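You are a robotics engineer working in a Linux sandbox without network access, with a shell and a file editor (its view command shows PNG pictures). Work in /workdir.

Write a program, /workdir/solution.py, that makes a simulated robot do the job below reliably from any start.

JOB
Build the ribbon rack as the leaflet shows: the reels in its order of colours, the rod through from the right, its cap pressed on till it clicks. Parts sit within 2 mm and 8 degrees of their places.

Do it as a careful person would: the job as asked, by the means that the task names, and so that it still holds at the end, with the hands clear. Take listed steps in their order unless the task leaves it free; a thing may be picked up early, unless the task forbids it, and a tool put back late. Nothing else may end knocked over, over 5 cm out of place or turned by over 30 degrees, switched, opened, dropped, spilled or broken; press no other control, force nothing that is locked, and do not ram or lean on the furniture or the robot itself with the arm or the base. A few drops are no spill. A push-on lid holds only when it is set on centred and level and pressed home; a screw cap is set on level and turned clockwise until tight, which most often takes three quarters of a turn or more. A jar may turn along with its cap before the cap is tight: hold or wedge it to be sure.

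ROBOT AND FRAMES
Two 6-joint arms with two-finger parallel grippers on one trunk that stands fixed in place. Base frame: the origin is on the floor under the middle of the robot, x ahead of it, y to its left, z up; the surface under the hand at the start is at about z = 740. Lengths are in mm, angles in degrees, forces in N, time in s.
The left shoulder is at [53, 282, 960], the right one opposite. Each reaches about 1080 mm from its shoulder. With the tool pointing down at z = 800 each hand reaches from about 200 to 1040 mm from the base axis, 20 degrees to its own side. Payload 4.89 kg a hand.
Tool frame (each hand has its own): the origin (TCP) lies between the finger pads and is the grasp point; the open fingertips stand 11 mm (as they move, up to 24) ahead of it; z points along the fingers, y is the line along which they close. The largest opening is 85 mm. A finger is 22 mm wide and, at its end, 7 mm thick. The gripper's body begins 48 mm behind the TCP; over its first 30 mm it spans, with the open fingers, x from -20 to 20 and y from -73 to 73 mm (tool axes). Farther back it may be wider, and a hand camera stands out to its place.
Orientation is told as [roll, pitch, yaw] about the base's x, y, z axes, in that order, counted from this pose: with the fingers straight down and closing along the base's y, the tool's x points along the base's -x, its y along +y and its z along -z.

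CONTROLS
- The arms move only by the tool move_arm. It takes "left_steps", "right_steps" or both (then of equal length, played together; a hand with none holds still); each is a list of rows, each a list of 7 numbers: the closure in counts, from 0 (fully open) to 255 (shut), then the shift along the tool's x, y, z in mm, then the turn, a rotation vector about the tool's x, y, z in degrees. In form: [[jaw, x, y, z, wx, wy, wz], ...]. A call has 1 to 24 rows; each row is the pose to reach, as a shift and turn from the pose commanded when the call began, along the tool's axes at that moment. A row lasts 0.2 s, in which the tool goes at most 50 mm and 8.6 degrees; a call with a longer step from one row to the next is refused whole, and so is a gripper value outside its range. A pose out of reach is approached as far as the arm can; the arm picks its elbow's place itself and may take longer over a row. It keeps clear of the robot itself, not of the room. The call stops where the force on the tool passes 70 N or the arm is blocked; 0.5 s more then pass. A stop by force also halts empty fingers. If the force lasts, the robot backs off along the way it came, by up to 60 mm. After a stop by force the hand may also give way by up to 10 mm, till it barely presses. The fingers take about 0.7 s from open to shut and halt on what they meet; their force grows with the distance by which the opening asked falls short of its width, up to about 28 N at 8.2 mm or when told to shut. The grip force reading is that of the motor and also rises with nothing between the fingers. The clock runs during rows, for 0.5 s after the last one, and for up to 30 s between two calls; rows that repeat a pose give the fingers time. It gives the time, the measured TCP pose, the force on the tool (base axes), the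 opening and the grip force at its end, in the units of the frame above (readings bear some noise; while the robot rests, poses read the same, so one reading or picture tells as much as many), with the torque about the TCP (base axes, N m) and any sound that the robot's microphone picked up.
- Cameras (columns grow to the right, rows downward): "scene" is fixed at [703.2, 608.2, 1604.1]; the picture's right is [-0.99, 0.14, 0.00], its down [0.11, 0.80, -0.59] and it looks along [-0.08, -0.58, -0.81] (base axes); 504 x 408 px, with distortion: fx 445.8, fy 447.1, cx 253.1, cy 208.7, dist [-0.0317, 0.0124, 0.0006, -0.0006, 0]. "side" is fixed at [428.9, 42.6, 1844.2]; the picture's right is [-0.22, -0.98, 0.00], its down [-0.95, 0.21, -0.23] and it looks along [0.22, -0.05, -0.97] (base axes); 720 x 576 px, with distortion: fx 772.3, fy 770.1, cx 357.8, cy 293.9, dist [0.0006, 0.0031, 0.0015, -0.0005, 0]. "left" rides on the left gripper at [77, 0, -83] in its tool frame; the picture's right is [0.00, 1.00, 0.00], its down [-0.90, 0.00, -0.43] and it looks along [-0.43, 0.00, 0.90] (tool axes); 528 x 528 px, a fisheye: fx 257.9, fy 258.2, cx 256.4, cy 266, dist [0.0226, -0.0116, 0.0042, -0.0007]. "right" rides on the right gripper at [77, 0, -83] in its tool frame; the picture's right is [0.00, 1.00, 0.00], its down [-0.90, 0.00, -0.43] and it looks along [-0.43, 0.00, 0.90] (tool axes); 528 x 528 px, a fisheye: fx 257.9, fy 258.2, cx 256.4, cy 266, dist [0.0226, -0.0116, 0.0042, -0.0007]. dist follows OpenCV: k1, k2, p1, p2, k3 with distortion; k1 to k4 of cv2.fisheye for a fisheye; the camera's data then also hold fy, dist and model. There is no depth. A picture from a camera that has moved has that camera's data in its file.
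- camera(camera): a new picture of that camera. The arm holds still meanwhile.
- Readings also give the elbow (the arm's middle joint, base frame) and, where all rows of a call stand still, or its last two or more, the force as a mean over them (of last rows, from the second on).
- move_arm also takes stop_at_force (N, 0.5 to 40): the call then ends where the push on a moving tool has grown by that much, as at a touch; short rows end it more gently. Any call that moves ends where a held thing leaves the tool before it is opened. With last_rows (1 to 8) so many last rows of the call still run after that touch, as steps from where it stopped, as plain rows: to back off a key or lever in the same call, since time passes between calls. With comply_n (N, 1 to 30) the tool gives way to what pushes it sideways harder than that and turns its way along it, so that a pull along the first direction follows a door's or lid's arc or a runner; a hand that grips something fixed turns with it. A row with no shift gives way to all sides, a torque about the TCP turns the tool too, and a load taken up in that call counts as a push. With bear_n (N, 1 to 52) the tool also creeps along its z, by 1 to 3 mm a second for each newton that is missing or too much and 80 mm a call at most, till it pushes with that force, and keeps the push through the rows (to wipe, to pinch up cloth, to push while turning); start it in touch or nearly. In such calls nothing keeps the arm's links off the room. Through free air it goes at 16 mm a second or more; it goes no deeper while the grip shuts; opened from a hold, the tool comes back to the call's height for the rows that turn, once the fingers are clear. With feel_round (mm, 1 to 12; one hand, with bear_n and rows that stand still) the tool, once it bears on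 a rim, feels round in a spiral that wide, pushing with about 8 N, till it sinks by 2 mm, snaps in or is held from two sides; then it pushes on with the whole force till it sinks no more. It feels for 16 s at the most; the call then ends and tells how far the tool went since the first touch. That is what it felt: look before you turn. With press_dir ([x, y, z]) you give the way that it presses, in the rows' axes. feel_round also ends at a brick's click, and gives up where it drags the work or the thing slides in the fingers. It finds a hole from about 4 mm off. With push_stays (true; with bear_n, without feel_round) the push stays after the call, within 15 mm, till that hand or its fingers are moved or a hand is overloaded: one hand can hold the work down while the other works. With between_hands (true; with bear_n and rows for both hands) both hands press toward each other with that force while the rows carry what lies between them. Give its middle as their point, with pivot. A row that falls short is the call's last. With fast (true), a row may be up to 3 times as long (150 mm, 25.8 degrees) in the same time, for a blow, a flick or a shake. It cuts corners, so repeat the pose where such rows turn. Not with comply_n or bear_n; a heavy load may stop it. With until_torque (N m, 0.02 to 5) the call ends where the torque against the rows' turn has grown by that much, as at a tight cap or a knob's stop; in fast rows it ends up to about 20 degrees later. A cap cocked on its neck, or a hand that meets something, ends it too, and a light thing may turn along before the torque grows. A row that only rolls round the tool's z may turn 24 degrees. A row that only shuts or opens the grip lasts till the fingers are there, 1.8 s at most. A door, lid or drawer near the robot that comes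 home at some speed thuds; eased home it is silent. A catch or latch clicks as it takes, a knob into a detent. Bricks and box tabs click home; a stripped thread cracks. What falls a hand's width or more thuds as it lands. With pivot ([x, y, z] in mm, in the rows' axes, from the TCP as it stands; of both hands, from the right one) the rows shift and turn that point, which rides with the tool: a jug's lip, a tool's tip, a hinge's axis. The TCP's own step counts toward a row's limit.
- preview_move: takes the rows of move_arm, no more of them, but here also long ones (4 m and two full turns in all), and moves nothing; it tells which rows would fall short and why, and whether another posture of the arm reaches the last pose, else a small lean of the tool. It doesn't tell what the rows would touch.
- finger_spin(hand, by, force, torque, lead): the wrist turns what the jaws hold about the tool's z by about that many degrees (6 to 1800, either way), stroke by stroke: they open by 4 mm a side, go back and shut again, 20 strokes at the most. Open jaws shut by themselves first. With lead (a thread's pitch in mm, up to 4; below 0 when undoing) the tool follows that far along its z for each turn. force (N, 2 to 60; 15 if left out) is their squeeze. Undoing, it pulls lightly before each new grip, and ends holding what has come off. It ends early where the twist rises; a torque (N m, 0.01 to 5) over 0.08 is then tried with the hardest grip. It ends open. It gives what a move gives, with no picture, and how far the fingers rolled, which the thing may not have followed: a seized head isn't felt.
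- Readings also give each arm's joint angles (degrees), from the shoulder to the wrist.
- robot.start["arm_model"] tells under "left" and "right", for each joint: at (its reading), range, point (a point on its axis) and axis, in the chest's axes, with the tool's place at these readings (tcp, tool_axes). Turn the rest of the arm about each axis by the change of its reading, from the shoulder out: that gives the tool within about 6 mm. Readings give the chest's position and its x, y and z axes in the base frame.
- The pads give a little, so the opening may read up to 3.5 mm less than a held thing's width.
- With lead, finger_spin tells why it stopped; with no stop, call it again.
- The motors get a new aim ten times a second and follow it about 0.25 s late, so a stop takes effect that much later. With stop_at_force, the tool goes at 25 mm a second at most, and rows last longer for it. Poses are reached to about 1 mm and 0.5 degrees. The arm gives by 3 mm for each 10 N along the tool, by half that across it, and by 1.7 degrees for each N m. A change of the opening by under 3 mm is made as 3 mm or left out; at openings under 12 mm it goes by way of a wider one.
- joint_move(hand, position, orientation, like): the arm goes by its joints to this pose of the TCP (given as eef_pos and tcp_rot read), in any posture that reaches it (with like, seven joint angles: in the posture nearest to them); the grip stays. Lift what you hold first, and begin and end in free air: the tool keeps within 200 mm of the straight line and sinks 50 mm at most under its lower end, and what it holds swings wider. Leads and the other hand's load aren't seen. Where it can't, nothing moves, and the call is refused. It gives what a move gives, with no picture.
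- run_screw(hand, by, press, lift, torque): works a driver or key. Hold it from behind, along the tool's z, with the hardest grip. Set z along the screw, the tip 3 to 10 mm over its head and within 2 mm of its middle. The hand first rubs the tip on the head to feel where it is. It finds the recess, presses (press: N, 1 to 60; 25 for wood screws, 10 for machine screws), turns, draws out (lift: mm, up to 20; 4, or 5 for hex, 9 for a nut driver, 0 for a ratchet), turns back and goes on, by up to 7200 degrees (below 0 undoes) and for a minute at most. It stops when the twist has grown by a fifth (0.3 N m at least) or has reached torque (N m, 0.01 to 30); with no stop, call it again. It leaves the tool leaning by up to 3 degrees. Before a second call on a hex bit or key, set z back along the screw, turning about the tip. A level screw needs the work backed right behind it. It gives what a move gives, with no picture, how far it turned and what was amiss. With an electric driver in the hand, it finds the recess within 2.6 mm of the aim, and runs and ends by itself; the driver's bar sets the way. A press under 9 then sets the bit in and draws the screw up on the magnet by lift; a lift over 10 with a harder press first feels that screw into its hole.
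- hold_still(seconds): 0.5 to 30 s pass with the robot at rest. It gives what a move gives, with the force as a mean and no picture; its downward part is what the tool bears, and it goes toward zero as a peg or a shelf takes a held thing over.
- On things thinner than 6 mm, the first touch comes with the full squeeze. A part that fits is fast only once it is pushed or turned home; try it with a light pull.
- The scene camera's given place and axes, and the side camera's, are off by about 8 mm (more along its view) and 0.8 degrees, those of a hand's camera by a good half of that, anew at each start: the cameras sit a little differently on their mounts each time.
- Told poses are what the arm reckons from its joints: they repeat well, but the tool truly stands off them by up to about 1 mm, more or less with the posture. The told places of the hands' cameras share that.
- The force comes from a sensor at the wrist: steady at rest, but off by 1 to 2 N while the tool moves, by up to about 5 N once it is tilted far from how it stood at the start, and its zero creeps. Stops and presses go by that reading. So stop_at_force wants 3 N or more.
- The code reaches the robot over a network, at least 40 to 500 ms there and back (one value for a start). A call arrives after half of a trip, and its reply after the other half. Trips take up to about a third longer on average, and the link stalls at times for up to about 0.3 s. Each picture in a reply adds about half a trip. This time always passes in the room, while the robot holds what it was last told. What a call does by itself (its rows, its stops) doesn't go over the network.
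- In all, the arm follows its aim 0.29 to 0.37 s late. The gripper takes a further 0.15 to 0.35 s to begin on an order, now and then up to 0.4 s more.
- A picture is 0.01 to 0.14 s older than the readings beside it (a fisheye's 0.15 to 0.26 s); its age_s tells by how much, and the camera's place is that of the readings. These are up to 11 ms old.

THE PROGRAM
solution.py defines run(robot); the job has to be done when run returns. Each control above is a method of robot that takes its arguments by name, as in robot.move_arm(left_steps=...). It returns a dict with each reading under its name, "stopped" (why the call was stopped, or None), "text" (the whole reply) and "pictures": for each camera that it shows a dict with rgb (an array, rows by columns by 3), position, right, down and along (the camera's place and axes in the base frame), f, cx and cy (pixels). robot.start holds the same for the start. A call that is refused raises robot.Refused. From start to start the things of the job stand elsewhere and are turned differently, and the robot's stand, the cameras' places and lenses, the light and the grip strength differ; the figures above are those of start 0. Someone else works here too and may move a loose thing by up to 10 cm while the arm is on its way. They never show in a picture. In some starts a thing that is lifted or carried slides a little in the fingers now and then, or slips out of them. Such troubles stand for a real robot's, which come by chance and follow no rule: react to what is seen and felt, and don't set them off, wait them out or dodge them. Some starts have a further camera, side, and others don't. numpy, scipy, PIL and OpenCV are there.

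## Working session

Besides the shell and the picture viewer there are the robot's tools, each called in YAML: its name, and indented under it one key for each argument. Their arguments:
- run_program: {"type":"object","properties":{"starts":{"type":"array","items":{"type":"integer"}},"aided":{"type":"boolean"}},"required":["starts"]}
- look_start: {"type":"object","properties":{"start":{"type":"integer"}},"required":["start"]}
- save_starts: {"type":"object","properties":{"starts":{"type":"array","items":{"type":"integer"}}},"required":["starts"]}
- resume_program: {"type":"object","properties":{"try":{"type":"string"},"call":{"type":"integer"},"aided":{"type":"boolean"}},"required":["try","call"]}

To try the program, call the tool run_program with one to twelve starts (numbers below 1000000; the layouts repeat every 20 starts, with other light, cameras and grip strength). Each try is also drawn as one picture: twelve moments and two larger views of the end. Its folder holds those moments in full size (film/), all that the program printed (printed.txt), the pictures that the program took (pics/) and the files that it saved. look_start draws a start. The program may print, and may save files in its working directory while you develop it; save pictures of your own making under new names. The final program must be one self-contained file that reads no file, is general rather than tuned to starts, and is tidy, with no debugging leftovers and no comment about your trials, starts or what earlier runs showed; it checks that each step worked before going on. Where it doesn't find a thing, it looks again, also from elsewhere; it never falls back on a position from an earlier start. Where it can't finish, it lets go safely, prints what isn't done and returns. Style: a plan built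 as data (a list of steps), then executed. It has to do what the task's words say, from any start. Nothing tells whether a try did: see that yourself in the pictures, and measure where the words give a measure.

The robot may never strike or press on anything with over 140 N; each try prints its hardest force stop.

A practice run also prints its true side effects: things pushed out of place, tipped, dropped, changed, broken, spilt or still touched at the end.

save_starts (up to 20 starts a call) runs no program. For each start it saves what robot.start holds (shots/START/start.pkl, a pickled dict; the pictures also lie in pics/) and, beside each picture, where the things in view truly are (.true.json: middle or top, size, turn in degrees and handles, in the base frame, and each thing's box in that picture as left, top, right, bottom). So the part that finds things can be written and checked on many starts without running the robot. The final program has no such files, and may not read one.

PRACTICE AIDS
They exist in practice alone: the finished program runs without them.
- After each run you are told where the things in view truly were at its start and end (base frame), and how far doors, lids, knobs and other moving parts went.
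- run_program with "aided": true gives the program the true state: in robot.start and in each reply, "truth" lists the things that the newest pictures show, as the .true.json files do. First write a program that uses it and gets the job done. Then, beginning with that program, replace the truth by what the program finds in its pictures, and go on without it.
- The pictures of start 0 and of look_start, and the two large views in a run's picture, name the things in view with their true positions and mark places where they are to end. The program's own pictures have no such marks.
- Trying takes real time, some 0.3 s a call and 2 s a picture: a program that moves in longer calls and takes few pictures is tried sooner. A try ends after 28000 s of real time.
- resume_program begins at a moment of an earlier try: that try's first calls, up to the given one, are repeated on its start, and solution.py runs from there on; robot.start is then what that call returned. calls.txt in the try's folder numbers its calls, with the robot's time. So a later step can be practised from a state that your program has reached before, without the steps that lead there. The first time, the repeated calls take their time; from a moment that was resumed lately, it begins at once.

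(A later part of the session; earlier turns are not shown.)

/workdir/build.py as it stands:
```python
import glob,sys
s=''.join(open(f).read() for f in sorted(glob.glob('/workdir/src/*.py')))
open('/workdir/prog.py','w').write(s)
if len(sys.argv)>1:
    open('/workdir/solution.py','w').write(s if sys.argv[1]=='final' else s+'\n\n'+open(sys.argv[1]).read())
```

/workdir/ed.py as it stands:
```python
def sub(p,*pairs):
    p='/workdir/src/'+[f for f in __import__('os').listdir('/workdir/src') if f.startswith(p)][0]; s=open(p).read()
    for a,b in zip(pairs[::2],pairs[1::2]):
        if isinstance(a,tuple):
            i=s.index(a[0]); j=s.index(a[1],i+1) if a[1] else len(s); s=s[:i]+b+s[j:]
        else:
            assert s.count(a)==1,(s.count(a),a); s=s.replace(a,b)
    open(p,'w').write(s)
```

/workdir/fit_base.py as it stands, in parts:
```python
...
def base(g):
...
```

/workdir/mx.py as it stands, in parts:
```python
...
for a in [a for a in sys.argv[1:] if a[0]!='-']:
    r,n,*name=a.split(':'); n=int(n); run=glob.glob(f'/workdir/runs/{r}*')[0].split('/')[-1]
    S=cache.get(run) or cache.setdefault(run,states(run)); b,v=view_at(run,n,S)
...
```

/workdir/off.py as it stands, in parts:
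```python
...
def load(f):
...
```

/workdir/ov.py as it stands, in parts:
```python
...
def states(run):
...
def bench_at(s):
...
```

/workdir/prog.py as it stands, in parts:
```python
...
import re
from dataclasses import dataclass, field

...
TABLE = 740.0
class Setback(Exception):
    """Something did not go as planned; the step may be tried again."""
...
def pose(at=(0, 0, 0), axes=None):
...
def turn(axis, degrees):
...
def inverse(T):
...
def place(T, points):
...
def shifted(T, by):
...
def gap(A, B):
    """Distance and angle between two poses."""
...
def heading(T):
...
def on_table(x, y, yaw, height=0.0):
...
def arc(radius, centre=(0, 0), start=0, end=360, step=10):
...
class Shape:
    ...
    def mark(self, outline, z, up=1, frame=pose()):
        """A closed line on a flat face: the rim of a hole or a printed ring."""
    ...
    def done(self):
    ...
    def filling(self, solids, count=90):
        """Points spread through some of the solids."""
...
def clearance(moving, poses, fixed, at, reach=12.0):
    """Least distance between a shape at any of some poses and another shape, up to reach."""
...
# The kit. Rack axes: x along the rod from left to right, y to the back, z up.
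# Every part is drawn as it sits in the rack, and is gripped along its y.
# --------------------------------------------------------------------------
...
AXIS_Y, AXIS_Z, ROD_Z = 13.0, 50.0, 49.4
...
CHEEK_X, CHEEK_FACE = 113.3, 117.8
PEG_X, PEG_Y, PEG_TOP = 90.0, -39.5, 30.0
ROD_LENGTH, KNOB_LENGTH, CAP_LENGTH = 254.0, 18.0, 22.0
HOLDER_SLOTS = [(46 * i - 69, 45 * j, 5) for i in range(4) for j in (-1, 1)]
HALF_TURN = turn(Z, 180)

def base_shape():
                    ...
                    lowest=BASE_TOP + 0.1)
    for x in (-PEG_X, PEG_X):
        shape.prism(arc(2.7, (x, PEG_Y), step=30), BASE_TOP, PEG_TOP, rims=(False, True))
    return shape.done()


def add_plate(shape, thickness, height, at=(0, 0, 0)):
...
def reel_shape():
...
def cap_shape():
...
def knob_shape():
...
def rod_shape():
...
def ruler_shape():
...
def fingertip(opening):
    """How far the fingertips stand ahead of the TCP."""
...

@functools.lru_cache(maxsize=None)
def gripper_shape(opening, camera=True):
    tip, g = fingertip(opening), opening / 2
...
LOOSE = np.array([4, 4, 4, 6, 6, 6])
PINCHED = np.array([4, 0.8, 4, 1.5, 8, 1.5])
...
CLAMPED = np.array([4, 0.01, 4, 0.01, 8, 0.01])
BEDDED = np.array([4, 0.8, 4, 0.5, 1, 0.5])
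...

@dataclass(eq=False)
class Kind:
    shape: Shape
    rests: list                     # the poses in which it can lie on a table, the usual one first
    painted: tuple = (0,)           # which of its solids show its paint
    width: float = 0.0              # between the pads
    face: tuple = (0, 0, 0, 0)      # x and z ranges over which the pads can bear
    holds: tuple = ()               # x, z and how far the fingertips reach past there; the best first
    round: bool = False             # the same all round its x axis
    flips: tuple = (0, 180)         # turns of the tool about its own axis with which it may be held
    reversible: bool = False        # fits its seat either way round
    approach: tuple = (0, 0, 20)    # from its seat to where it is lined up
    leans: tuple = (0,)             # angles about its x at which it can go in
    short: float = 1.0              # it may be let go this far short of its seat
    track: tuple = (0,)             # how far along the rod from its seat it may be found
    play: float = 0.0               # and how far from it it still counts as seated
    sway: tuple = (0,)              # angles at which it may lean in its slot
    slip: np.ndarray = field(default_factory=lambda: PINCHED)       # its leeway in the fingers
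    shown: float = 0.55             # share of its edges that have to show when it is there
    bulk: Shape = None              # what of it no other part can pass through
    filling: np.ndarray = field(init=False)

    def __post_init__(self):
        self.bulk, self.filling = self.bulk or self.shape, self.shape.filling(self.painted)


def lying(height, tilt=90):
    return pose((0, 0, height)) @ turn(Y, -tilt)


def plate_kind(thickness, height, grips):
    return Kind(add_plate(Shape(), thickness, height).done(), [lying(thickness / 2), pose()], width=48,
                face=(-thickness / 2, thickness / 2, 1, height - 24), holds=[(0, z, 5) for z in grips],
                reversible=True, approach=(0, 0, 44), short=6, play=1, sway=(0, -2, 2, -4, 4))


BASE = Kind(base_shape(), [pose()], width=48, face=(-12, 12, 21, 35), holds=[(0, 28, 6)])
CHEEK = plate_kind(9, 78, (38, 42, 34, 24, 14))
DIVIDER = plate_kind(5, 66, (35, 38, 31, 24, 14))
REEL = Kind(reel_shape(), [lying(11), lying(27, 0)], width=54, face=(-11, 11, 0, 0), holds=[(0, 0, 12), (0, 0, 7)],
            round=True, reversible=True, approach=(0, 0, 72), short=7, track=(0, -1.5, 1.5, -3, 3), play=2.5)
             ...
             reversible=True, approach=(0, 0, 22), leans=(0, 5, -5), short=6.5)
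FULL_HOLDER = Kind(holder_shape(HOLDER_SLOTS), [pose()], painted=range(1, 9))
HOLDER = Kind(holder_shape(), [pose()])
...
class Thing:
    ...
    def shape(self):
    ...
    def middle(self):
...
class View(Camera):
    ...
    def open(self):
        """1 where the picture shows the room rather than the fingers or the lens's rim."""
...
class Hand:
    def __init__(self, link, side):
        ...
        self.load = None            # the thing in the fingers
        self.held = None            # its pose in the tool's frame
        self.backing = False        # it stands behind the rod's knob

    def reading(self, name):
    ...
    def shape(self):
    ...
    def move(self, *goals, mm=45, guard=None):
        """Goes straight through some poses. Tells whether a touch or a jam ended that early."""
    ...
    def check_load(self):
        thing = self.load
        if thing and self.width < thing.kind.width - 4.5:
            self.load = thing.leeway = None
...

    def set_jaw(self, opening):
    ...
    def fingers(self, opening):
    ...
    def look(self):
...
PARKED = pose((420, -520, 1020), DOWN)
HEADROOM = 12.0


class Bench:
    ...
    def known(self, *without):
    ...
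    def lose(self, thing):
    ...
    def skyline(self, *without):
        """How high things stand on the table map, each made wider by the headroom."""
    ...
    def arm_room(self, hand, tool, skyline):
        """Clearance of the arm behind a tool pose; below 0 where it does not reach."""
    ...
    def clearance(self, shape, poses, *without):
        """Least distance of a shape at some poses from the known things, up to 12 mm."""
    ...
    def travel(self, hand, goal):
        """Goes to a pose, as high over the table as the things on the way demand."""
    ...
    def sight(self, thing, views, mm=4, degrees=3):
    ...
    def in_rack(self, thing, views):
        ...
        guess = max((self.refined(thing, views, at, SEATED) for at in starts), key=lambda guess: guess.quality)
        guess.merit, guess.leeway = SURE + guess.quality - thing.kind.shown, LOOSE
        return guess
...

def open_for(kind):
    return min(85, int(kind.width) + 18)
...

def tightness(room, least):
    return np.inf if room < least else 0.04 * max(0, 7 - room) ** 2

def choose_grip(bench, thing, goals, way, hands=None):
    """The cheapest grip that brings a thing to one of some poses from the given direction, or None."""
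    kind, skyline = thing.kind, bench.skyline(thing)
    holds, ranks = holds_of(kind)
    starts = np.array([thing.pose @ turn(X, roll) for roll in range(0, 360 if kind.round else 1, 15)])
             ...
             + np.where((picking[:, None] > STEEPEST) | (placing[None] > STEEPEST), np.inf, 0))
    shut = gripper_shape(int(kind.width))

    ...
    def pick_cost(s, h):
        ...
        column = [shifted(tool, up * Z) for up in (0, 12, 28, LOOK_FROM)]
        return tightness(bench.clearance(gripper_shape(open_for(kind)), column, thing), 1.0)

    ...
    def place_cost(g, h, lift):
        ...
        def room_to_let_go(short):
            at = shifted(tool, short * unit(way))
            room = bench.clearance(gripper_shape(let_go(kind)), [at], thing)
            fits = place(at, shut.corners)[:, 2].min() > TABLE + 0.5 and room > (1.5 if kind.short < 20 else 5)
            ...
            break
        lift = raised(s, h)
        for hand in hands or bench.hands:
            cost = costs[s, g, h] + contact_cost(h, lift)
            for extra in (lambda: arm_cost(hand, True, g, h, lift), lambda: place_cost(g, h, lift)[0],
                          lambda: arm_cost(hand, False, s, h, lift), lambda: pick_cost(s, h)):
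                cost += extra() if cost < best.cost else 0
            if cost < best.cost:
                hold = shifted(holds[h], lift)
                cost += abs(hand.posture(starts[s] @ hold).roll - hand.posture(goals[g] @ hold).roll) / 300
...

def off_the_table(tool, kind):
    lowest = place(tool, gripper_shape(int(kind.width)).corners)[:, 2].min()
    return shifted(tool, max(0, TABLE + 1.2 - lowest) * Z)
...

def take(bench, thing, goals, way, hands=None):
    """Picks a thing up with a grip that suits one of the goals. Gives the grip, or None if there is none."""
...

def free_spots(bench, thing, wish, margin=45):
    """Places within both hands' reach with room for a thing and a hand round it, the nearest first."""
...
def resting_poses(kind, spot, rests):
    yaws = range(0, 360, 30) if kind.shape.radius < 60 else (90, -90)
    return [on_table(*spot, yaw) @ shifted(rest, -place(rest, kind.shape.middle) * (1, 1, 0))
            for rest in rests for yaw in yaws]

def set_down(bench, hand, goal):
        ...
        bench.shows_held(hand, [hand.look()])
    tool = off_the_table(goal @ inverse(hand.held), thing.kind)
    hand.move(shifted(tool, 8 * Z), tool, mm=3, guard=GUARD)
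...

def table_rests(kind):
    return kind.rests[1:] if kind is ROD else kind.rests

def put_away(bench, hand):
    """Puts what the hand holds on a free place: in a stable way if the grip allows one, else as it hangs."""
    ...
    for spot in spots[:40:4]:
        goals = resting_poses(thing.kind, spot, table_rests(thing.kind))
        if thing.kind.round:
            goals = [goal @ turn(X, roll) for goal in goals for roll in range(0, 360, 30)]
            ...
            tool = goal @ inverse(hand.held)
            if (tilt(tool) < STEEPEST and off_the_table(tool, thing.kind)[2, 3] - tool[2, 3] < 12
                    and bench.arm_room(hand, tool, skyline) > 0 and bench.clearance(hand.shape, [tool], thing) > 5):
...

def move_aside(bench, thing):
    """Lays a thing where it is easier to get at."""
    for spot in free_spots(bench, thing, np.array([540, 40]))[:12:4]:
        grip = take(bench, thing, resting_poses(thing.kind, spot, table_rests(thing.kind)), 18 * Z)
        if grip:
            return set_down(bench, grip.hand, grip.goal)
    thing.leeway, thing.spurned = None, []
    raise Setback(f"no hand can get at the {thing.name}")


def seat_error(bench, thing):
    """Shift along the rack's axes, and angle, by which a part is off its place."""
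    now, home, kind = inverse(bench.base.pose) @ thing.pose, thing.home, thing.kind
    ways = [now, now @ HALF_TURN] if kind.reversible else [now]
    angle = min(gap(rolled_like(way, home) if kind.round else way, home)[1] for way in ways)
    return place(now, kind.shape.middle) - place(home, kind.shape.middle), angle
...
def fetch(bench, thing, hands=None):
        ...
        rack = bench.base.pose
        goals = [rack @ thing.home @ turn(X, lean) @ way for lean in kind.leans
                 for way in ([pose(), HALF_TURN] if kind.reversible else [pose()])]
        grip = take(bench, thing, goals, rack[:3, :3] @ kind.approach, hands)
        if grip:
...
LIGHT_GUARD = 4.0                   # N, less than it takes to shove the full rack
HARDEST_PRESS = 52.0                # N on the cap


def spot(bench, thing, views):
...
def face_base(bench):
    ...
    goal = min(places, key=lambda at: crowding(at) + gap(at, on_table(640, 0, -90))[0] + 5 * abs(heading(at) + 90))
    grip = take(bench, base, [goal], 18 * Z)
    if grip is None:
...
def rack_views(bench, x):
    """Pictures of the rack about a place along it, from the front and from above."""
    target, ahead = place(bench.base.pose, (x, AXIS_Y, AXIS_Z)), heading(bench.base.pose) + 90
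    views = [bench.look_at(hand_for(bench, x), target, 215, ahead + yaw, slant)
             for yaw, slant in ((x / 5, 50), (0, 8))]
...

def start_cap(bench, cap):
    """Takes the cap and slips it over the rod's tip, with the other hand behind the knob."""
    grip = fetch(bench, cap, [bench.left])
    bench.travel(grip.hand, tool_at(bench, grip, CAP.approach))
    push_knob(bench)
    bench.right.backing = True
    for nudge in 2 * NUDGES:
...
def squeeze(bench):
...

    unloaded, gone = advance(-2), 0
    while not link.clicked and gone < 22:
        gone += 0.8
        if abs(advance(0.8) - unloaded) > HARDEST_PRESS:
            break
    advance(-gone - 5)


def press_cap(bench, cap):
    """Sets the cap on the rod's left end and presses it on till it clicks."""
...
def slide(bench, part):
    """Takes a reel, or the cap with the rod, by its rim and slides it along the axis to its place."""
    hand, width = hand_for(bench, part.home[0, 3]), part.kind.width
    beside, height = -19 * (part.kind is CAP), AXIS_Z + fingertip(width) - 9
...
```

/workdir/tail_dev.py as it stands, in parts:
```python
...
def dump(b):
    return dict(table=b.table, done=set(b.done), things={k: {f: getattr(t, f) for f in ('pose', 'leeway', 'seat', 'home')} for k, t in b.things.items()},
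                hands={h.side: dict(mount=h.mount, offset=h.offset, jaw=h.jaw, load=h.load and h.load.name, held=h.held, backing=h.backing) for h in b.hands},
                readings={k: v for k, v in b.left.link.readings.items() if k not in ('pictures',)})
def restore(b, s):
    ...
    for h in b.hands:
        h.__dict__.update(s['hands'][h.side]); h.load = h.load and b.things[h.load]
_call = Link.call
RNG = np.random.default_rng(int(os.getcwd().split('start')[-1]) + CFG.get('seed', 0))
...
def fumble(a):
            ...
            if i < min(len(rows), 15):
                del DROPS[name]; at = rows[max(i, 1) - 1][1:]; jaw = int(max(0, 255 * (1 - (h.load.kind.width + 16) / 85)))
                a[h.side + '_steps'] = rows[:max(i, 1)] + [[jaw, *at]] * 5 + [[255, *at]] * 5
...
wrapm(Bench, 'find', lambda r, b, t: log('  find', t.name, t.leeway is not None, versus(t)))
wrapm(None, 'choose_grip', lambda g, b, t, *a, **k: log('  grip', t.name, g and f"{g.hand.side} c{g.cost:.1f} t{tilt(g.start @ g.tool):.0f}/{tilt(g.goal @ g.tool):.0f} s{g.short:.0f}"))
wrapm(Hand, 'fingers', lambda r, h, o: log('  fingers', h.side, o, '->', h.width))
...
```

View /workdir/v/a.png

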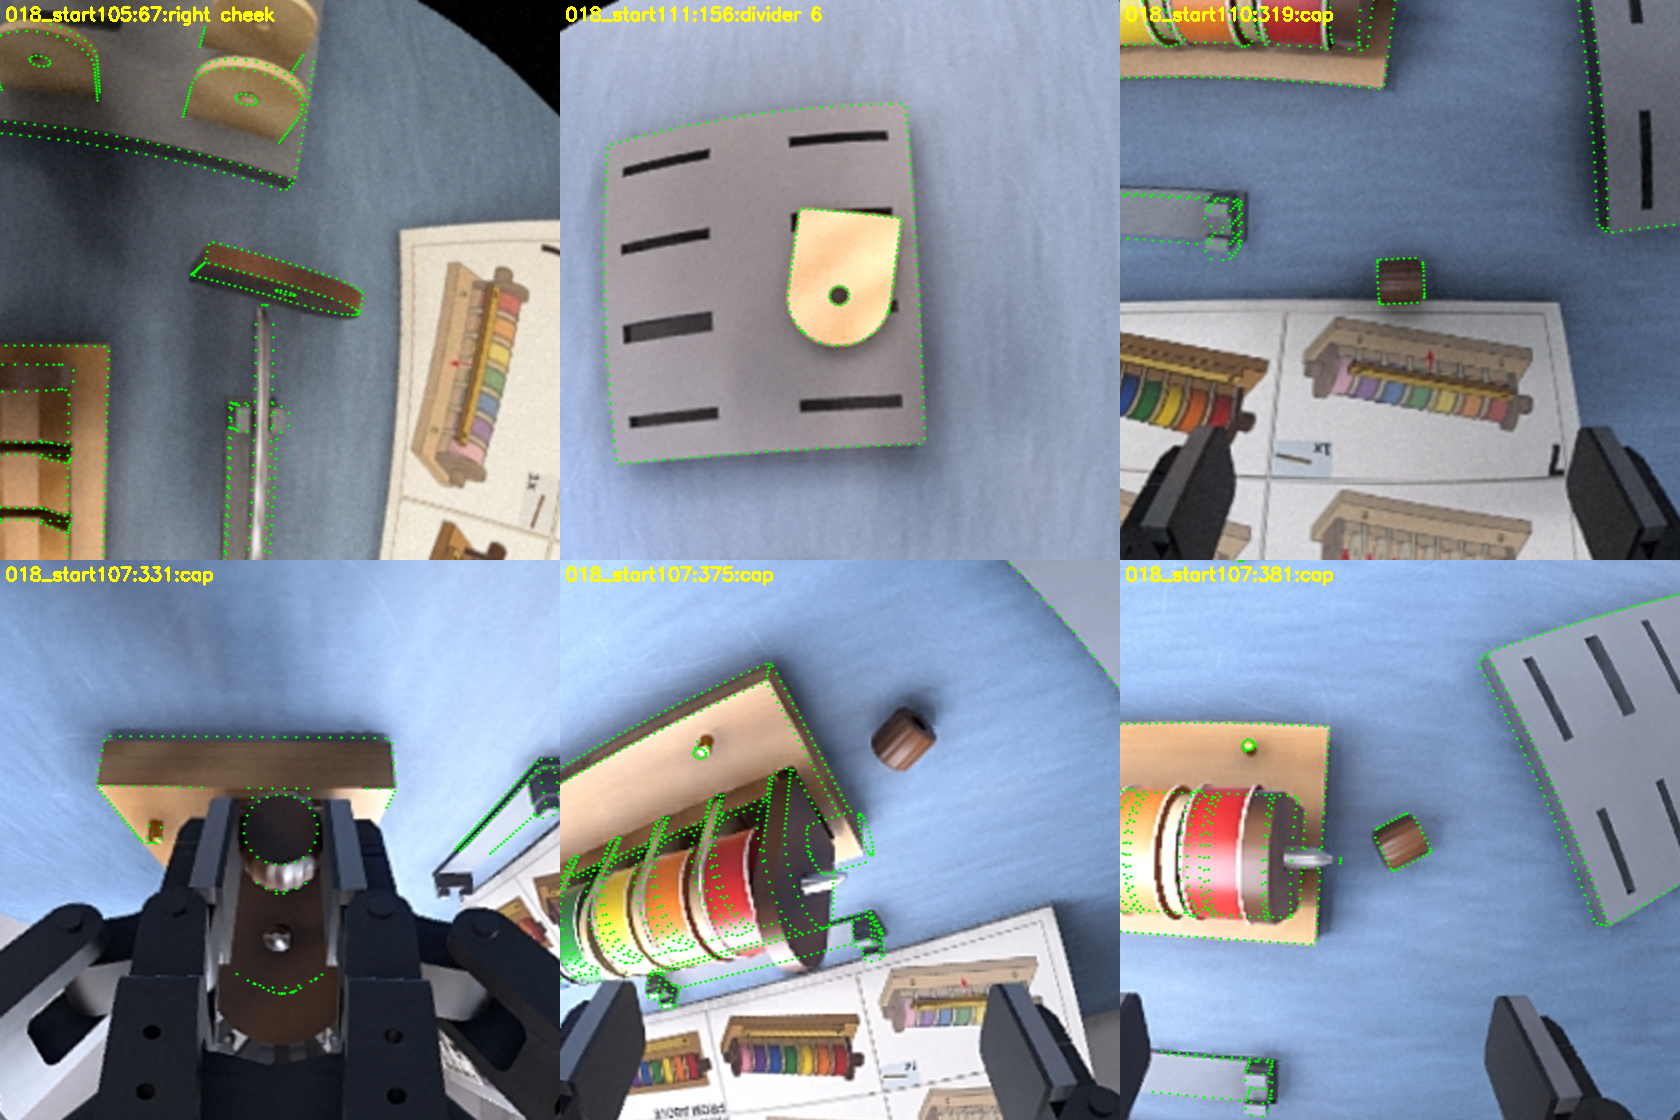

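```bash
cd /workdir && export OMP_NUM_THREADS=1 OPENBLAS_NUM_THREADS=1 && cp -r src src_018 && cat > t_z.py <<'E'
from ed import sub
sub('00',"from dataclasses import dataclass, field","from dataclasses import dataclass, field, replace")
sub('20',
("@dataclass(eq=False)\nclass Kind:","FULL_HOLDER"),
'''@dataclass(eq=False)
class Pinch:
    """A way to take a part: the pads close along the y axis of a frame that lies in it."""
    width: float
    face: tuple                     # x and z ranges over which the pads can bear
    holds: list                     # x, z and how far the fingertips reach past there; the best first
    onto: list                      # the poses in which a part that is held so is put down
    frame: np.ndarray = field(default_factory=pose)
    flips: tuple = (0, 180)         # turns of the tool about its own axis
    slack: int = 18                 # how much wider than the part the fingers open to take it

    @property
    def wide(self):
        return min(85, self.width + self.slack)

    @property
    def loose(self):
        return self.width + 6


@dataclass(eq=False)
class Kind:
    shape: Shape
    rests: list                     # the poses in which it can lie on a table, the usual one first
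    pinches: list = ()              # the first one suits its seat; the others get it out of awkward places
    painted: tuple = (0,)           # which of its solids show its paint
    round: bool = False             # the same all round its x axis
    reversible: bool = False        # fits its seat either way round
    approach: tuple = (0, 0, 20)    # from its seat to where it is lined up
    leans: tuple = (0,)             # angles about its x at which it can go in
    short: float = 1.0              # it may be let go this far short of its seat
    track: tuple = (0,)             # how far along the rod from its seat it may be found
    play: float = 0.0               # and how far from it it still counts as seated
    sway: tuple = (0,)              # angles at which it may lean in its slot
    slip: np.ndarray = field(default_factory=lambda: PINCHED)       # its leeway in the fingers
    bulk: Shape = None              # what of it no other part can pass through
    filling: np.ndarray = field(init=False)

    def __post_init__(self):
        self.bulk, self.filling = self.bulk or self.shape, self.shape.filling(self.painted)


def lying(height, tilt=90):
    return pose((0, 0, height)) @ turn(Y, -tilt)


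def rolled(height, roll=90):
    return pose((0, 0, height)) @ turn(X, roll)


def plate_kind(thickness, height, grips):
    half, flat, erect = thickness / 2, lying(thickness / 2), pose()
    pinches = [Pinch(48, (-half, half, 1, height - 24), [(0, z, 5) for z in grips], [flat, erect]),
               Pinch(height, (-half, half, -6, 6), [(0, 0, 5)], [flat], rolled(height / 2)),
               Pinch(thickness, (-24, 24, 0, height - 8), [(0, height / 2, 0), (0, height / 2, -12)], [erect], ACROSS)]
    return Kind(add_plate(Shape(), thickness, height).done(), [flat, erect, rolled(24)], pinches,
                reversible=True, approach=(0, 0, 44), short=6, play=1, sway=(0, -2, 2, -4, 4))


def reel_kind():
    flat, on_rim = lying(11), lying(27, 0)
    pinches = [Pinch(54, (-11, 11, 0, 0), [(0, 0, 12), (0, 0, 7)], [flat, on_rim]),
               Pinch(22, (-19, 19, -19, 19), [(0, 0, 4), (0, 0, -8)], [on_rim], ACROSS)]
    return Kind(reel_shape(), [flat, on_rim], pinches, round=True, reversible=True, approach=(0, 0, 72), short=7,
                track=(0, -1.5, 1.5, -3, 3), play=2.5)


def rod_kind():
    in_stand, on_top = lying(20, 0), lying(11, 1.6)
    pinches = [Pinch(8, (-240, -2, 0, 0), [(x, 0, 10) for x in (-58, -72, -90)], [on_top], flips=(0,)),
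               Pinch(8, (-240, -2, 0, 0), [(x, 0, 8) for x in (-105, -125, -80, -150, -45, -25)], [on_top])]
    return Kind(rod_shape(), [in_stand, on_top], pinches, round=True, approach=(ROD_LENGTH + 12, 0, 0),
                leans=(0, 20, -20), short=121, track=range(0, 200, 3), play=1, slip=CLAMPED, bulk=knob_shape())


def cap_kind():
    rests = [lying(0, -90), lying(11, 0), lying(CAP_LENGTH)]
    pinches = [Pinch(22, (-20, 0, 0, 0), [(-13, 0, 8), (-13, 0, 4)], rests),
               Pinch(22, (-7, 7, -7, 7), [(0, 0, 6), (0, 0, 1)], rests[1:2], shifted(ACROSS, -11 * X))]
    return Kind(cap_shape(), rests, pinches, round=True, approach=(-28, 0, 0), leans=(0, 20, -20), short=10,
                track=range(0, -16, -2), play=1, slip=BEDDED)


def ruler_kind():
    toppling = [rolled(16, 45), rolled(16, -45)]
    pinches = [Pinch(18, (-95, 95, 0.5, 10), [(x, 9, 5) for x in (0, -30, 30)], [pose()]),
               Pinch(10, (-95, 95, -9, 9), [(x, 0, 0) for x in (0, -30, 30)], toppling, rolled(5))]
    return Kind(ruler_shape(), [pose(), rolled(9)], pinches, reversible=True, approach=(0, 0, 22), leans=(0, 5, -5),
                short=6.5)


BASE = Kind(base_shape(), [pose()], [Pinch(48, (-12, 12, 21, 35), [(0, 28, 6)], [pose()], pose(AXIS_Y * Y))])
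CHEEK = plate_kind(9, 78, (38, 42, 34, 24, 14))
DIVIDER = plate_kind(5, 66, (35, 38, 31, 24, 14))
REEL, ROD, CAP, RULER = reel_kind(), rod_kind(), cap_kind(), ruler_kind()
''',
"HALF_TURN = turn(Z, 180)","ACROSS, HALF_TURN = turn(Z, 90), turn(Z, 180)",
"# Every part is drawn as it sits in the rack, and is gripped along its y.","# Every part is drawn as it sits in the rack.")
sub('40',
"""        self.held = None            # its pose in the tool's frame
""","""        self.held = None            # its pose in the tool's frame
        self.pinch = None           # how it is held
""",
"self.width < thing.kind.width - 4.5","self.width < max(self.pinch.width - 4.5, 2)")
sub('50',"SURE + guess.quality - thing.kind.shown","SURE + guess.quality - SHOWN",
"HEADROOM = 12.0\n","HEADROOM = 12.0\nSHOWN = 0.55                        # share of a part's edges that show when it is there\n")
sub('60',
("def open_for","def tightness"),
'''def holds_of(pinch):
    """Tool poses in the part's frame, and how far down the list of holds each one is."""
    tools, ranks = [], []
    for (rank, (x, z, bite)), angle, flip in itertools.product(enumerate(pinch.holds), range(96), pinch.flips):
        reach = pose((0, 0, bite - fingertip(pinch.width)))
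        tools.append(pinch.frame @ pose((x, 0, z)) @ turn(Y, 3.75 * angle) @ turn(Z, flip) @ reach)
        ranks.append(rank)
    return np.array(tools), np.array(ranks)


def pad_contact(pinch, tool):
    """Length of the patch over which the pads bear on the part."""
    x0, x1, z0, z1 = pinch.face
    x, z = np.meshgrid(np.arange(x0, x1 + 0.1, 0.5), np.arange(z0, z1 + 0.1, 0.5))
    local = place(inverse(tool) @ pinch.frame, np.c_[x.ravel(), 0 * x.ravel(), z.ravel()])
    tip = fingertip(pinch.width)
    under = local[(np.abs(local[:, 0]) < 10.5) & (local[:, 2] < tip - 0.5) & (local[:, 2] > tip - 36)]
    return norm(np.ptp(under, axis=0)) if len(under) else 0.0


''',
"def choose_grip(bench, thing, goals, way, hands=None):","def choose_grip(bench, thing, pinch, goals, way, hands=None):",
"holds, ranks = holds_of(kind)","holds, ranks = holds_of(pinch)",
("    shut = gripper_shape(int(kind.width))","    @functools.lru_cache(maxsize=None)\n    def pick_cost"),
'''    shut, loose, wide = (gripper_shape(opening) for opening in (pinch.width, pinch.loose, pinch.wide))

    @functools.lru_cache(maxsize=None)
    def raised(s, h):
        """The hold, lifted clear of what the part lies on."""
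        tool = starts[s] @ holds[h]
        lift = max(0, TABLE + 1.2 - place(tool, shut.corners)[:, 2].min())
        if kind.round and picking[s, h] > 45 and abs(thing.pose[2, 0]) > 0.9:
            lift = max(lift, 0.2 * np.ptp(pinch.face[:2]))
        if perched:
            lack = 1.8 - bench.clearance(shut, [shifted(tool, lift * Z)], thing)
            lift += lack if 0 < lack < 12 else 0
        return tuple(np.round(starts[s][2, :3] * lift, 1))

    @functools.lru_cache(maxsize=None)
    def contact_cost(h, lift):
        hold = shifted(holds[h], lift)
        length = pad_contact(pinch, hold)
        fouled = min(clearance(fingers, [hold], kind.shape, pose()) for fingers in (loose, wide))
        return np.inf if length < 5 or fouled < 0.8 else (8 / length) ** 2

''',
"""    holds, ranks = holds_of(pinch)
""","""    holds, ranks = holds_of(pinch)
    perched = bench.clearance(kind.shape, [thing.pose], thing) < 3
""",
"bench.clearance(gripper_shape(open_for(kind)), column, thing)","bench.clearance(wide, column, thing)",
"bench.clearance(gripper_shape(let_go(kind)), [at], thing)","bench.clearance(loose, [at], thing)",
("        lift = raised(s, h)\n        for hand","            if cost < best.cost:\n                hold ="),
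'''        lift = raised(s, h)
        for hand in (hands or bench.hands) if pick_cost(s, h) < np.inf else ():
            cost = costs[s, g, h] + pick_cost(s, h)
            for extra in (lambda: arm_cost(hand, False, s, h, lift), lambda: contact_cost(h, lift),
                          lambda: arm_cost(hand, True, g, h, lift), lambda: place_cost(g, h, lift)[0]):
                cost += extra() if cost < best.cost else 0
''')
sub('70',
'''def off_the_table(tool, kind):
    lowest = place(tool, gripper_shape(int(kind.width)).corners)[:, 2].min()''',
'''def off_the_table(tool, pinch):
    lowest = place(tool, gripper_shape(pinch.width).corners)[:, 2].min()''',
("def take(","def free_spots"),
'''def draw_out(bench, hand):
    """Draws a part that has just been gripped sideways from under whatever overhangs it."""
    thing = hand.load
    snug = min(0, bench.clearance(thing.shape, [thing.pose], thing))

    def room(shifts):
        moves = np.array([pose(shift) for shift in shifts])
        return min(bench.clearance(thing.shape, moves @ thing.pose, thing),
                   bench.clearance(hand.shape, moves @ hand.tool, thing))

    def merit(step):
        aside, up = room([step / 3, 2 * step / 3, step]), room(step + np.outer(range(6, 60, 6), Z))
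        return min(aside - snug, 0.5) + min(up, 5) - norm(step) / 30

    if room(np.outer(range(6, 60, 6), Z)) < snug - 1:
        steps = [np.array([*side, 2]) for mm in (12, 24, 36) for side in arc(mm, step=30)]
        hand.move(shifted(hand.tool, max(steps, key=merit)), mm=5, guard=GUARD)


def take(bench, thing, pinch, goals, way, hands=None):
    """Picks a thing up with a grip that suits one of the goals. Gives the grip, or None if there is none."""
    for _ in range(4):
        grip = choose_grip(bench, thing, pinch, goals, way, hands)
        if grip is None:
            return None
        hand, thing.pose = grip.hand, grip.start
        hand.set_jaw(pinch.wide)
        thing.spurned.append(grip.start @ grip.tool)
        bench.travel(hand, shifted(grip.start @ grip.tool, LOOK_FROM * Z))
        bench.sight(thing, [hand.look()])
        if not close_by(thing.pose, grip.start, 4, 5):
            thing.spurned.pop()
            continue
        tool = off_the_table(thing.pose @ grip.tool, pinch)
        hand.move(shifted(tool, 0.8 * LOOK_FROM * Z), tool, mm=5, guard=GUARD)
        bench.sight(thing, [hand.look()])
        tool = off_the_table(thing.pose @ grip.tool, pinch)
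        if not close_by(hand.tool, tool, 1.5, 3) and close_by(hand.tool, tool, 5, 6):
            hand.move(tool, mm=2.5, guard=GUARD)
        if close_by(hand.tool, tool, 2.5, 4):
            hand.fingers(0)
            if max(-4, 2 - pinch.width) < hand.width - pinch.width < 2.5:
                hand.load, hand.pinch, hand.held = thing, pinch, squared(inverse(hand.tool) @ thing.pose, grip.tool)
                thing.seat, thing.spurned = None, []
                draw_out(bench, hand)
                return grip
            hand.fingers(pinch.wide)
        hand.move(shifted(hand.tool, LOOK_FROM * Z))
    raise Setback(f"the {thing.name} could not be gripped")


def release(bench, hand, leeway):
    """Lets go, lifts the hand clear and looks where the part has stayed."""
    thing, hand.load = hand.load, None
    thing.leeway = leeway
    hand.fingers(hand.pinch.loose)
    hand.move(shifted(hand.tool, 12 * Z), shifted(hand.tool, 60 * Z), mm=20)
    return hand.look()


''',
"off_the_table(goal @ inverse(hand.held), thing.kind)","off_the_table(goal @ inverse(hand.held), hand.pinch)",
("def table_rests","def put_away"),"",
"resting_poses(thing.kind, spot, table_rests(thing.kind))\n        if","resting_poses(thing.kind, spot, hand.pinch.onto)\n        if",
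"off_the_table(tool, thing.kind)[2, 3]","off_the_table(tool, hand.pinch)[2, 3]",
("def move_aside","def seat_error"),
'''def move_aside(bench, thing):
    """Lays a thing where it is easier to get at, with whichever pinch there is room for."""
    spots = free_spots(bench, thing, np.array([540, 40]))[:12:8]
    for slack, pinch in itertools.product((18, 8), thing.kind.pinches):
        goals = [goal for spot in spots for goal in resting_poses(thing.kind, spot, pinch.onto)]
        grip = take(bench, thing, replace(pinch, slack=slack), goals, 18 * Z)
        if grip:
            return set_down(bench, grip.hand, grip.goal)
    thing.leeway, thing.spurned = None, []
    raise Setback(f"no hand can get at the {thing.name}")


''',
"grip = take(bench, thing, goals, rack[:3, :3] @ kind.approach, hands)","grip = take(bench, thing, kind.pinches[0], goals, rack[:3, :3] @ kind.approach, hands)")
sub('80',
"take(bench, base, [goal], 18 * Z)","take(bench, base, BASE.pinches[0], [goal], 18 * Z)",
"""    target, ahead = place(bench.base.pose, (x, AXIS_Y, AXIS_Z)), heading(bench.base.pose) + 90
    views""","""    x = np.clip(x, -80, 80)
    target, ahead = place(bench.base.pose, (x, AXIS_Y, AXIS_Z)), heading(bench.base.pose) + 90
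    views""",
("    unloaded, gone = advance(-2), 0","def press_cap"),
'''    unloaded, gone = advance(-2), 0
    while not link.clicked and gone < 22 and gap(bench.left.tool, bench.right.tool)[0] > CLOSEST_PRESS:
        gone += 0.8
        if abs(advance(0.8) - unloaded) > HARDEST_PRESS:
            break
    advance(-gone - 5)


''',
"HARDEST_PRESS = 52.0                # N on the cap\n","HARDEST_PRESS = 52.0                # N on the cap\nCLOSEST_PRESS = 295.0               # mm between the hands; any closer, and there is no cap between them\n",
"""        start_cap(bench, cap)
    hand.set_jaw(0)
""","""        start_cap(bench, cap)
    if not bench.shows_in_rack(cap, rack_views(bench, -CHEEK_X)):
        bench.lose(cap)
        raise Setback("the cap has not stayed on the rod")
    hand.set_jaw(0)
""",
"part.kind.width","part.kind.pinches[0].width")
s=open('/workdir/tail_dev.py').read()
s=s.replace("held=h.held, backing","held=h.held, pinch=h.pinch and dict(vars(h.pinch)), backing").replace("h.load = h.load and b.things[h.load]\n","h.load = h.load and b.things[h.load]; h.pinch = h.pinch and Pinch(**h.pinch)\n").replace("h.load.kind.width","h.pinch.width")
s=s.replace("""lambda g, b, t, *a, **k: log('  grip', t.name, g and""","""lambda g, b, t, p, *a, **k: log('  grip', t.name, f'w{p.width}+{p.slack}', g and""")
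open('/workdir/tail_dev.py','w').write(s)
E
python3 t_z.py && python3 build.py tail_dev.py && grep -n "kind.width\|open_for\|let_go(k\|table_rests\|REEL.width" prog.py; cat > t_case.py <<'E'
# usage: t_case.py RUN:call:thing ... : what the planner does with a part as it lay
from ov import *
import time
for a in sys.argv[1:]:
    r,n,name=a.split(':'); run=glob.glob(f'/workdir/runs/{r}*')[0].split('/')[-1]; b=bench_at(states(run)[int(n)]); t=b.things[name]; k=t.kind; t.spurned=[]
    if t.leeway is None: t.leeway=LOOSE
    print(a,t.middle.round(),t.pose[2,:3].round(2))
    show=lambda g:g and f"{g.hand.side} c{g.cost:.1f} t{tilt(g.start @ g.tool):.0f}/{tilt(g.goal @ g.tool):.0f}"
    rack=b.base.pose; t0=time.time()
    goals=[rack@t.home@turn(X,l)@w for l in k.leans for w in ([pose(),HALF_TURN] if k.reversible else [pose()])]
    print('  seat',show(choose_grip(b,t,k.pinches[0],goals,rack[:3,:3]@k.approach,{'cap':[b.left],'rod':[b.right]}.get(name))),round(time.time()-t0,1))
    spots=free_spots(b,t,np.array([540,40]))[:12:8]
    for slack,p in itertools.product((18,8),k.pinches):
        t0=time.time(); g=choose_grip(b,t,replace(p,slack=slack),[x for s in spots for x in resting_poses(k,s,p.onto)],18*Z)
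        print('  ',p.width,slack,show(g),round(time.time()-t0,1))
E
python3 t_case.py "018_start105:67:right cheek" "018_start111:156:divider 6" 018_start110:319:cap 018_start107:320:cap
```

```text
1457:        if not room_to_let_go(kind.short):
018_start105:67:right cheek [864. 223. 762.] [0.07 1.   0.  ]
  seat None 0.1
   48 18 None 0.0
   78 18 None 0.3
   9 18 None 0.2
   48 8 None 0.1
   78 8 None 0.3
   9 8 None 0.2
018_start111:156:divider 6 [632. 265. 758.] [-1.   -0.01 -0.01]
  seat left c8.7 t46/45 0.8
   48 18 left c6.8 t38/52 0.7
   66 18 None 0.0
   5 18 None 0.1
   48 8 left c7.3 t38/52 0.8
   66 8 None 0.0
   5 8 None 0.0
018_start110:319:cap [874. 129. 751.] [-0.  0.  1.]
  seat None 5.1
   22 18 None 8.1
   22 18 left c2.7 t19/4 2.2
   22 8 None 8.3
   22 8 left c3.9 t26/4 3.9
018_start107:320:cap [736. 138. 751.] [-1.  0.  0.]
  seat left c7.1 t49/41 9.2
   22 18 left c1.5 t0/0 9.5
   22 18 None 0.0
   22 8 left c1.5 t0/0 8.4
   22 8 None 0.0
```

```bash
cd /workdir && export OMP_NUM_THREADS=1 OPENBLAS_NUM_THREADS=1 && cat > t_z.py <<'E'
from ov import *
b=bench_at(states('018_start105')[67]); t=b.things['right cheek']; p=t.kind.pinches[2]
holds,ranks=holds_of(p); sky=b.skyline(t); print(b.room.pose[:3,3], t.pose)
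for h,r in zip(holds,ranks):
    tool=t.pose@h
    if tilt(tool)<60 and round(tilt(tool))%4==0:
        col=[shifted(tool,u*Z) for u in (0,12,28,50)]
        cl={o.name:round(clearance(gripper_shape(p.wide),col,o.shape,o.pose,20),1) for o in b.known(t)}
        print(r,round(tilt(tool)),tool[:3,2].round(1),tool[:3,0].round(1),{k:float(v) for k,v in cl.items() if v<20},round(pad_contact(p,h)),[round(b.arm_room(x,tool,sky)) for x in b.hands],round(min(clearance(gripper_shape(o),[h],t.shape,pose()) for o in (p.loose,p.wide)),1))
E
python3 t_z.py | head -50; python3 mx.py 017_start99:426:ruler 018_start109:373:ruler -r -h70 2>&1 | tail -1; grep -n "STEP ruler" -A4 runs/018_start109/log.txt | cut -c1-80
```

```text
[940.  50. 740.] [[  0.2   -0.02   0.98 826.08]
 [  0.98  -0.07  -0.2  231.33]
 [  0.07   1.     0.   761.99]
 [  0.     0.     0.     1.  ]]
0 60 [-0.8  0.2 -0.5] [ 0.5 -0.  -0.9] {'leaflet': -13.0, 'rod': -0.1} 41 [-1, -1] 3.0
0 60 [-0.8  0.2 -0.5] [-0.5  0.   0.9] {'leaflet': -13.0, 'rod': -0.1} 41 [-1, -1] 3.0
0 56 [-0.8  0.2 -0.6] [ 0.6 -0.1 -0.8] {'leaflet': -13.0, 'rod': -0.1} 41 [-1, -1] 3.0
0 56 [-0.8  0.2 -0.6] [-0.6  0.1  0.8] {'leaflet': -13.0, 'rod': -0.1} 41 [-1, -1] 3.0
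0 52 [-0.8  0.2 -0.6] [ 0.6 -0.1 -0.8] {'leaflet': -12.9, 'rod': -0.1} 41 [-1, -1] 3.0
0 52 [-0.8  0.2 -0.6] [-0.6  0.1  0.8] {'leaflet': -12.9, 'rod': -0.1} 41 [-1, -1] 3.0
0 12 [-0.2  0.1 -1. ] [ 1.  -0.2 -0.2] {'rod': -2.1} 33 [-1, -1] 3.0
0 12 [-0.2  0.1 -1. ] [-1.   0.2  0.2] {'rod': -2.1} 33 [79, -1] 3.0
0 8 [-0.1  0.1 -1. ] [ 1.  -0.2 -0.1] {'rod': -2.1} 33 [-1, -1] 3.0
0 8 [-0.1  0.1 -1. ] [-1.   0.2  0.1] {'rod': -2.1} 33 [92, -1] 3.0
0 4 [ 0.   0.1 -1. ] [ 1.  -0.2  0. ] {'rod': -2.1} 31 [-1, -1] 3.0
0 4 [ 0.   0.1 -1. ] [-1.   0.2 -0. ] {'rod': -2.1} 31 [117, -1] 3.0
0 12 [ 0.2  0.  -1. ] [ 1.  -0.2  0.2] {'rod': -2.0} 33 [-1, -1] 3.0
0 12 [ 0.2  0.  -1. ] [-1.   0.2 -0.2] {'rod': -2.0} 33 [118, -1] 3.0
0 16 [ 0.3  0.  -1. ] [ 0.9 -0.2  0.3] {'rod': -2.0, 'divider 1': 19.4} 34 [-1, -1] 3.0
0 16 [ 0.3  0.  -1. ] [-0.9  0.2 -0.3] {'rod': -2.0, 'divider 1': 19.4} 34 [116, -1] 3.0
1 60 [-0.8  0.2 -0.5] [ 0.5 -0.  -0.9] {'leaflet': -12.9, 'rod': 10.4} 34 [-1, -1] 3.0
1 60 [-0.8  0.2 -0.5] [-0.5  0.   0.9] {'leaflet': -12.9, 'rod': 10.4} 34 [-1, -1] 3.0
1 56 [-0.8  0.2 -0.6] [ 0.6 -0.1 -0.8] {'leaflet': -12.9, 'rod': 10.3} 34 [-1, -1] 3.0
1 56 [-0.8  0.2 -0.6] [-0.6  0.1  0.8] {'leaflet': -12.9, 'rod': 10.3} 34 [-1, -1] 3.0
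1 52 [-0.8  0.2 -0.6] [ 0.6 -0.1 -0.8] {'leaflet': -12.9, 'rod': 10.2} 34 [-1, -1] 3.0
1 52 [-0.8  0.2 -0.6] [-0.6  0.1  0.8] {'leaflet': -13.0, 'rod': 10.2} 34 [-1, -1] 3.0
1 12 [-0.2  0.1 -1. ] [ 1.  -0.2 -0.2] {'rod': 9.2} 25 [-1, -1] 3.0
1 12 [-0.2  0.1 -1. ] [-1.   0.2  0.2] {'rod': 9.2} 25 [83, -1] 3.0
1 8 [-0.1  0.1 -1. ] [ 1.  -0.2 -0.1] {'rod': 9.0} 25 [-1, -1] 3.0
1 8 [-0.1  0.1 -1. ] [-1.   0.2  0.1] {'rod': 9.0} 25 [97, -1] 3.0
1 4 [ 0.   0.1 -1. ] [ 1.  -0.2  0. ] {'rod': 8.8} 23 [-1, -1] 3.0
1 4 [ 0.   0.1 -1. ] [-1.   0.2 -0. ] {'rod': 8.8} 23 [123, -1] 3.0
1 12 [ 0.2  0.  -1. ] [ 1.  -0.2  0.2] {'rod': 8.5} 25 [-1, -1] 3.0
1 12 [ 0.2  0.  -1. ] [-1.   0.2 -0.2] {'rod': 8.5} 25 [131, -1] 3.0
1 16 [ 0.3  0.  -1. ] [ 0.9 -0.2  0.3] {'rod': 8.3} 26 [-1, -1] 3.0
1 16 [ 0.3  0.  -1. ] [-0.9  0.2 -0.3] {'rod': 8.3} 26 [128, -1] 3.0
ValueError: 373 is not in list
217:[334 825s] STEP ruler cpu 97
218-[334 825s]   grip ruler right c2.4 t0/5 s5
219-[337 840s]   sight ruler m2.36 q1.00 n144 moved[-0.1 -0.2  0.4] 0.1deg cpu0.
220-[339 844s]   sight ruler m2.35 q1.00 n144 moved[-0.1 -0.3  0.1] 0.0deg cpu0.
221-[340 846s]   fingers right 0 -> 17.9
```

```bash
cd /workdir && export OMP_NUM_THREADS=1 OPENBLAS_NUM_THREADS=1 && cat > t_z.py <<'E'
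from ed import sub
sub('20',
"""    reversible: bool = False        # fits its seat either way round
""","""    twins: tuple = (pose(),)        # the ways round in which it is the same
""",
("def plate_kind","def reel_kind"),
'''def plate_kind(thickness, height, grips):
    half, middle = thickness / 2, height / 2
    flat, erect, on_edge = lying(half), pose(), rolled(24)
    pinches = [Pinch(48, (-half, half, 1, height - 24), [(0, z, 5) for z in grips], [flat, erect]),
               Pinch(height, (-half, half, -6, 6), [(0, 0, 5)], [flat], rolled(middle)),
               Pinch(thickness, (-24, 24, 0, height - 8), [(0, middle, 0), (0, middle, -12)], [erect, on_edge], ACROSS)]
    return Kind(add_plate(Shape(), thickness, height).done(), [flat, erect, on_edge], pinches, twins=EITHER_WAY,
                approach=(0, 0, 44), short=6, play=1, sway=(0, -2, 2, -4, 4))


''',
"round=True, reversible=True, approach=(0, 0, 72), short=7,\n                track","round=True, twins=EITHER_WAY, approach=(0, 0, 72), short=7,\n                track",
"""pinches, reversible=True, approach=(0, 0, 22), leans=(0, 5, -5),
                short=6.5)""","""pinches, twins=EITHER_WAY + overturned,
                approach=(0, 0, 22), leans=(0, 5, -5), short=6.5)""",
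"    toppling = [rolled(16, 45), rolled(16, -45)]\n","    toppling, overturned = [rolled(16, 45)], tuple(rolled(10, 180) @ way for way in EITHER_WAY)\n",
"ACROSS, HALF_TURN = turn(Z, 90), turn(Z, 180)","ACROSS = turn(Z, 90)\nEITHER_WAY = pose(), turn(Z, 180)",
"""    for x in (-PEG_X, PEG_X):
        shape.mark(arc(3.5, (x, 0), step=20), 10)
""","""    for x, (z, up) in itertools.product((-PEG_X, PEG_X), ((10, 1), (0, -1))):
        shape.mark(arc(3.5, (x, 0), step=20), z, up)
""")
sub('70',
"""    return [on_table(*spot, yaw) @ shifted(rest, -place(rest, kind.shape.middle) * (1, 1, 0))
            for rest in rests for yaw in yaws]""","""    return [on_table(*spot, yaw) @ shifted(rest, -place(rest, kind.shape.middle) * (1, 1, 0)) @ twin
            for rest in rests for twin in kind.twins for yaw in yaws]""",
"""    ways = [now, now @ HALF_TURN] if kind.reversible else [now]
""","""    ways = [now @ twin for twin in kind.twins]
""",
"""        goals = [rack @ thing.home @ turn(X, lean) @ way for lean in kind.leans
                 for way in ([pose(), HALF_TURN] if kind.reversible else [pose()])]
""","""        goals = [rack @ thing.home @ turn(X, lean) @ twin for lean in kind.leans for twin in kind.twins]
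""")
E
python3 t_z.py && sed -i 's/for w in (\[pose(),HALF_TURN\] if k.reversible else \[pose()\])/for w in k.twins/' t_case.py && python3 build.py tail_dev.py && grep -n "HALF_TURN\|reversible" prog.py; python3 t_case.py "018_start105:67:right cheek" "018_start111:156:divider 6";  python3 mx.py 017_start99:426:ruler 018_start109:339:ruler 018_start109:337:ruler -r -h93 2>&1 | tail -1; cp v/a.png v/b.png
```

```text
018_start105:67:right cheek [864. 223. 762.] [0.07 1.   0.  ]
  seat None 0.1
   48 18 None 0.1
   78 18 None 0.7
   9 18 left c0.9 t6/4 0.3
   48 8 None 0.1
   78 8 None 0.7
   9 8 left c0.9 t6/4 0.2
018_start111:156:divider 6 [632. 265. 758.] [-1.   -0.01 -0.01]
  seat left c8.7 t46/45 0.9
   48 18 left c0.6 t1/0 0.5
   66 18 left c0.7 t1/0 0.3
   5 18 None 0.1
   48 8 left c1.1 t1/0 0.6
   66 8 left c1.0 t1/0 0.3
   5 8 None 0.0
```

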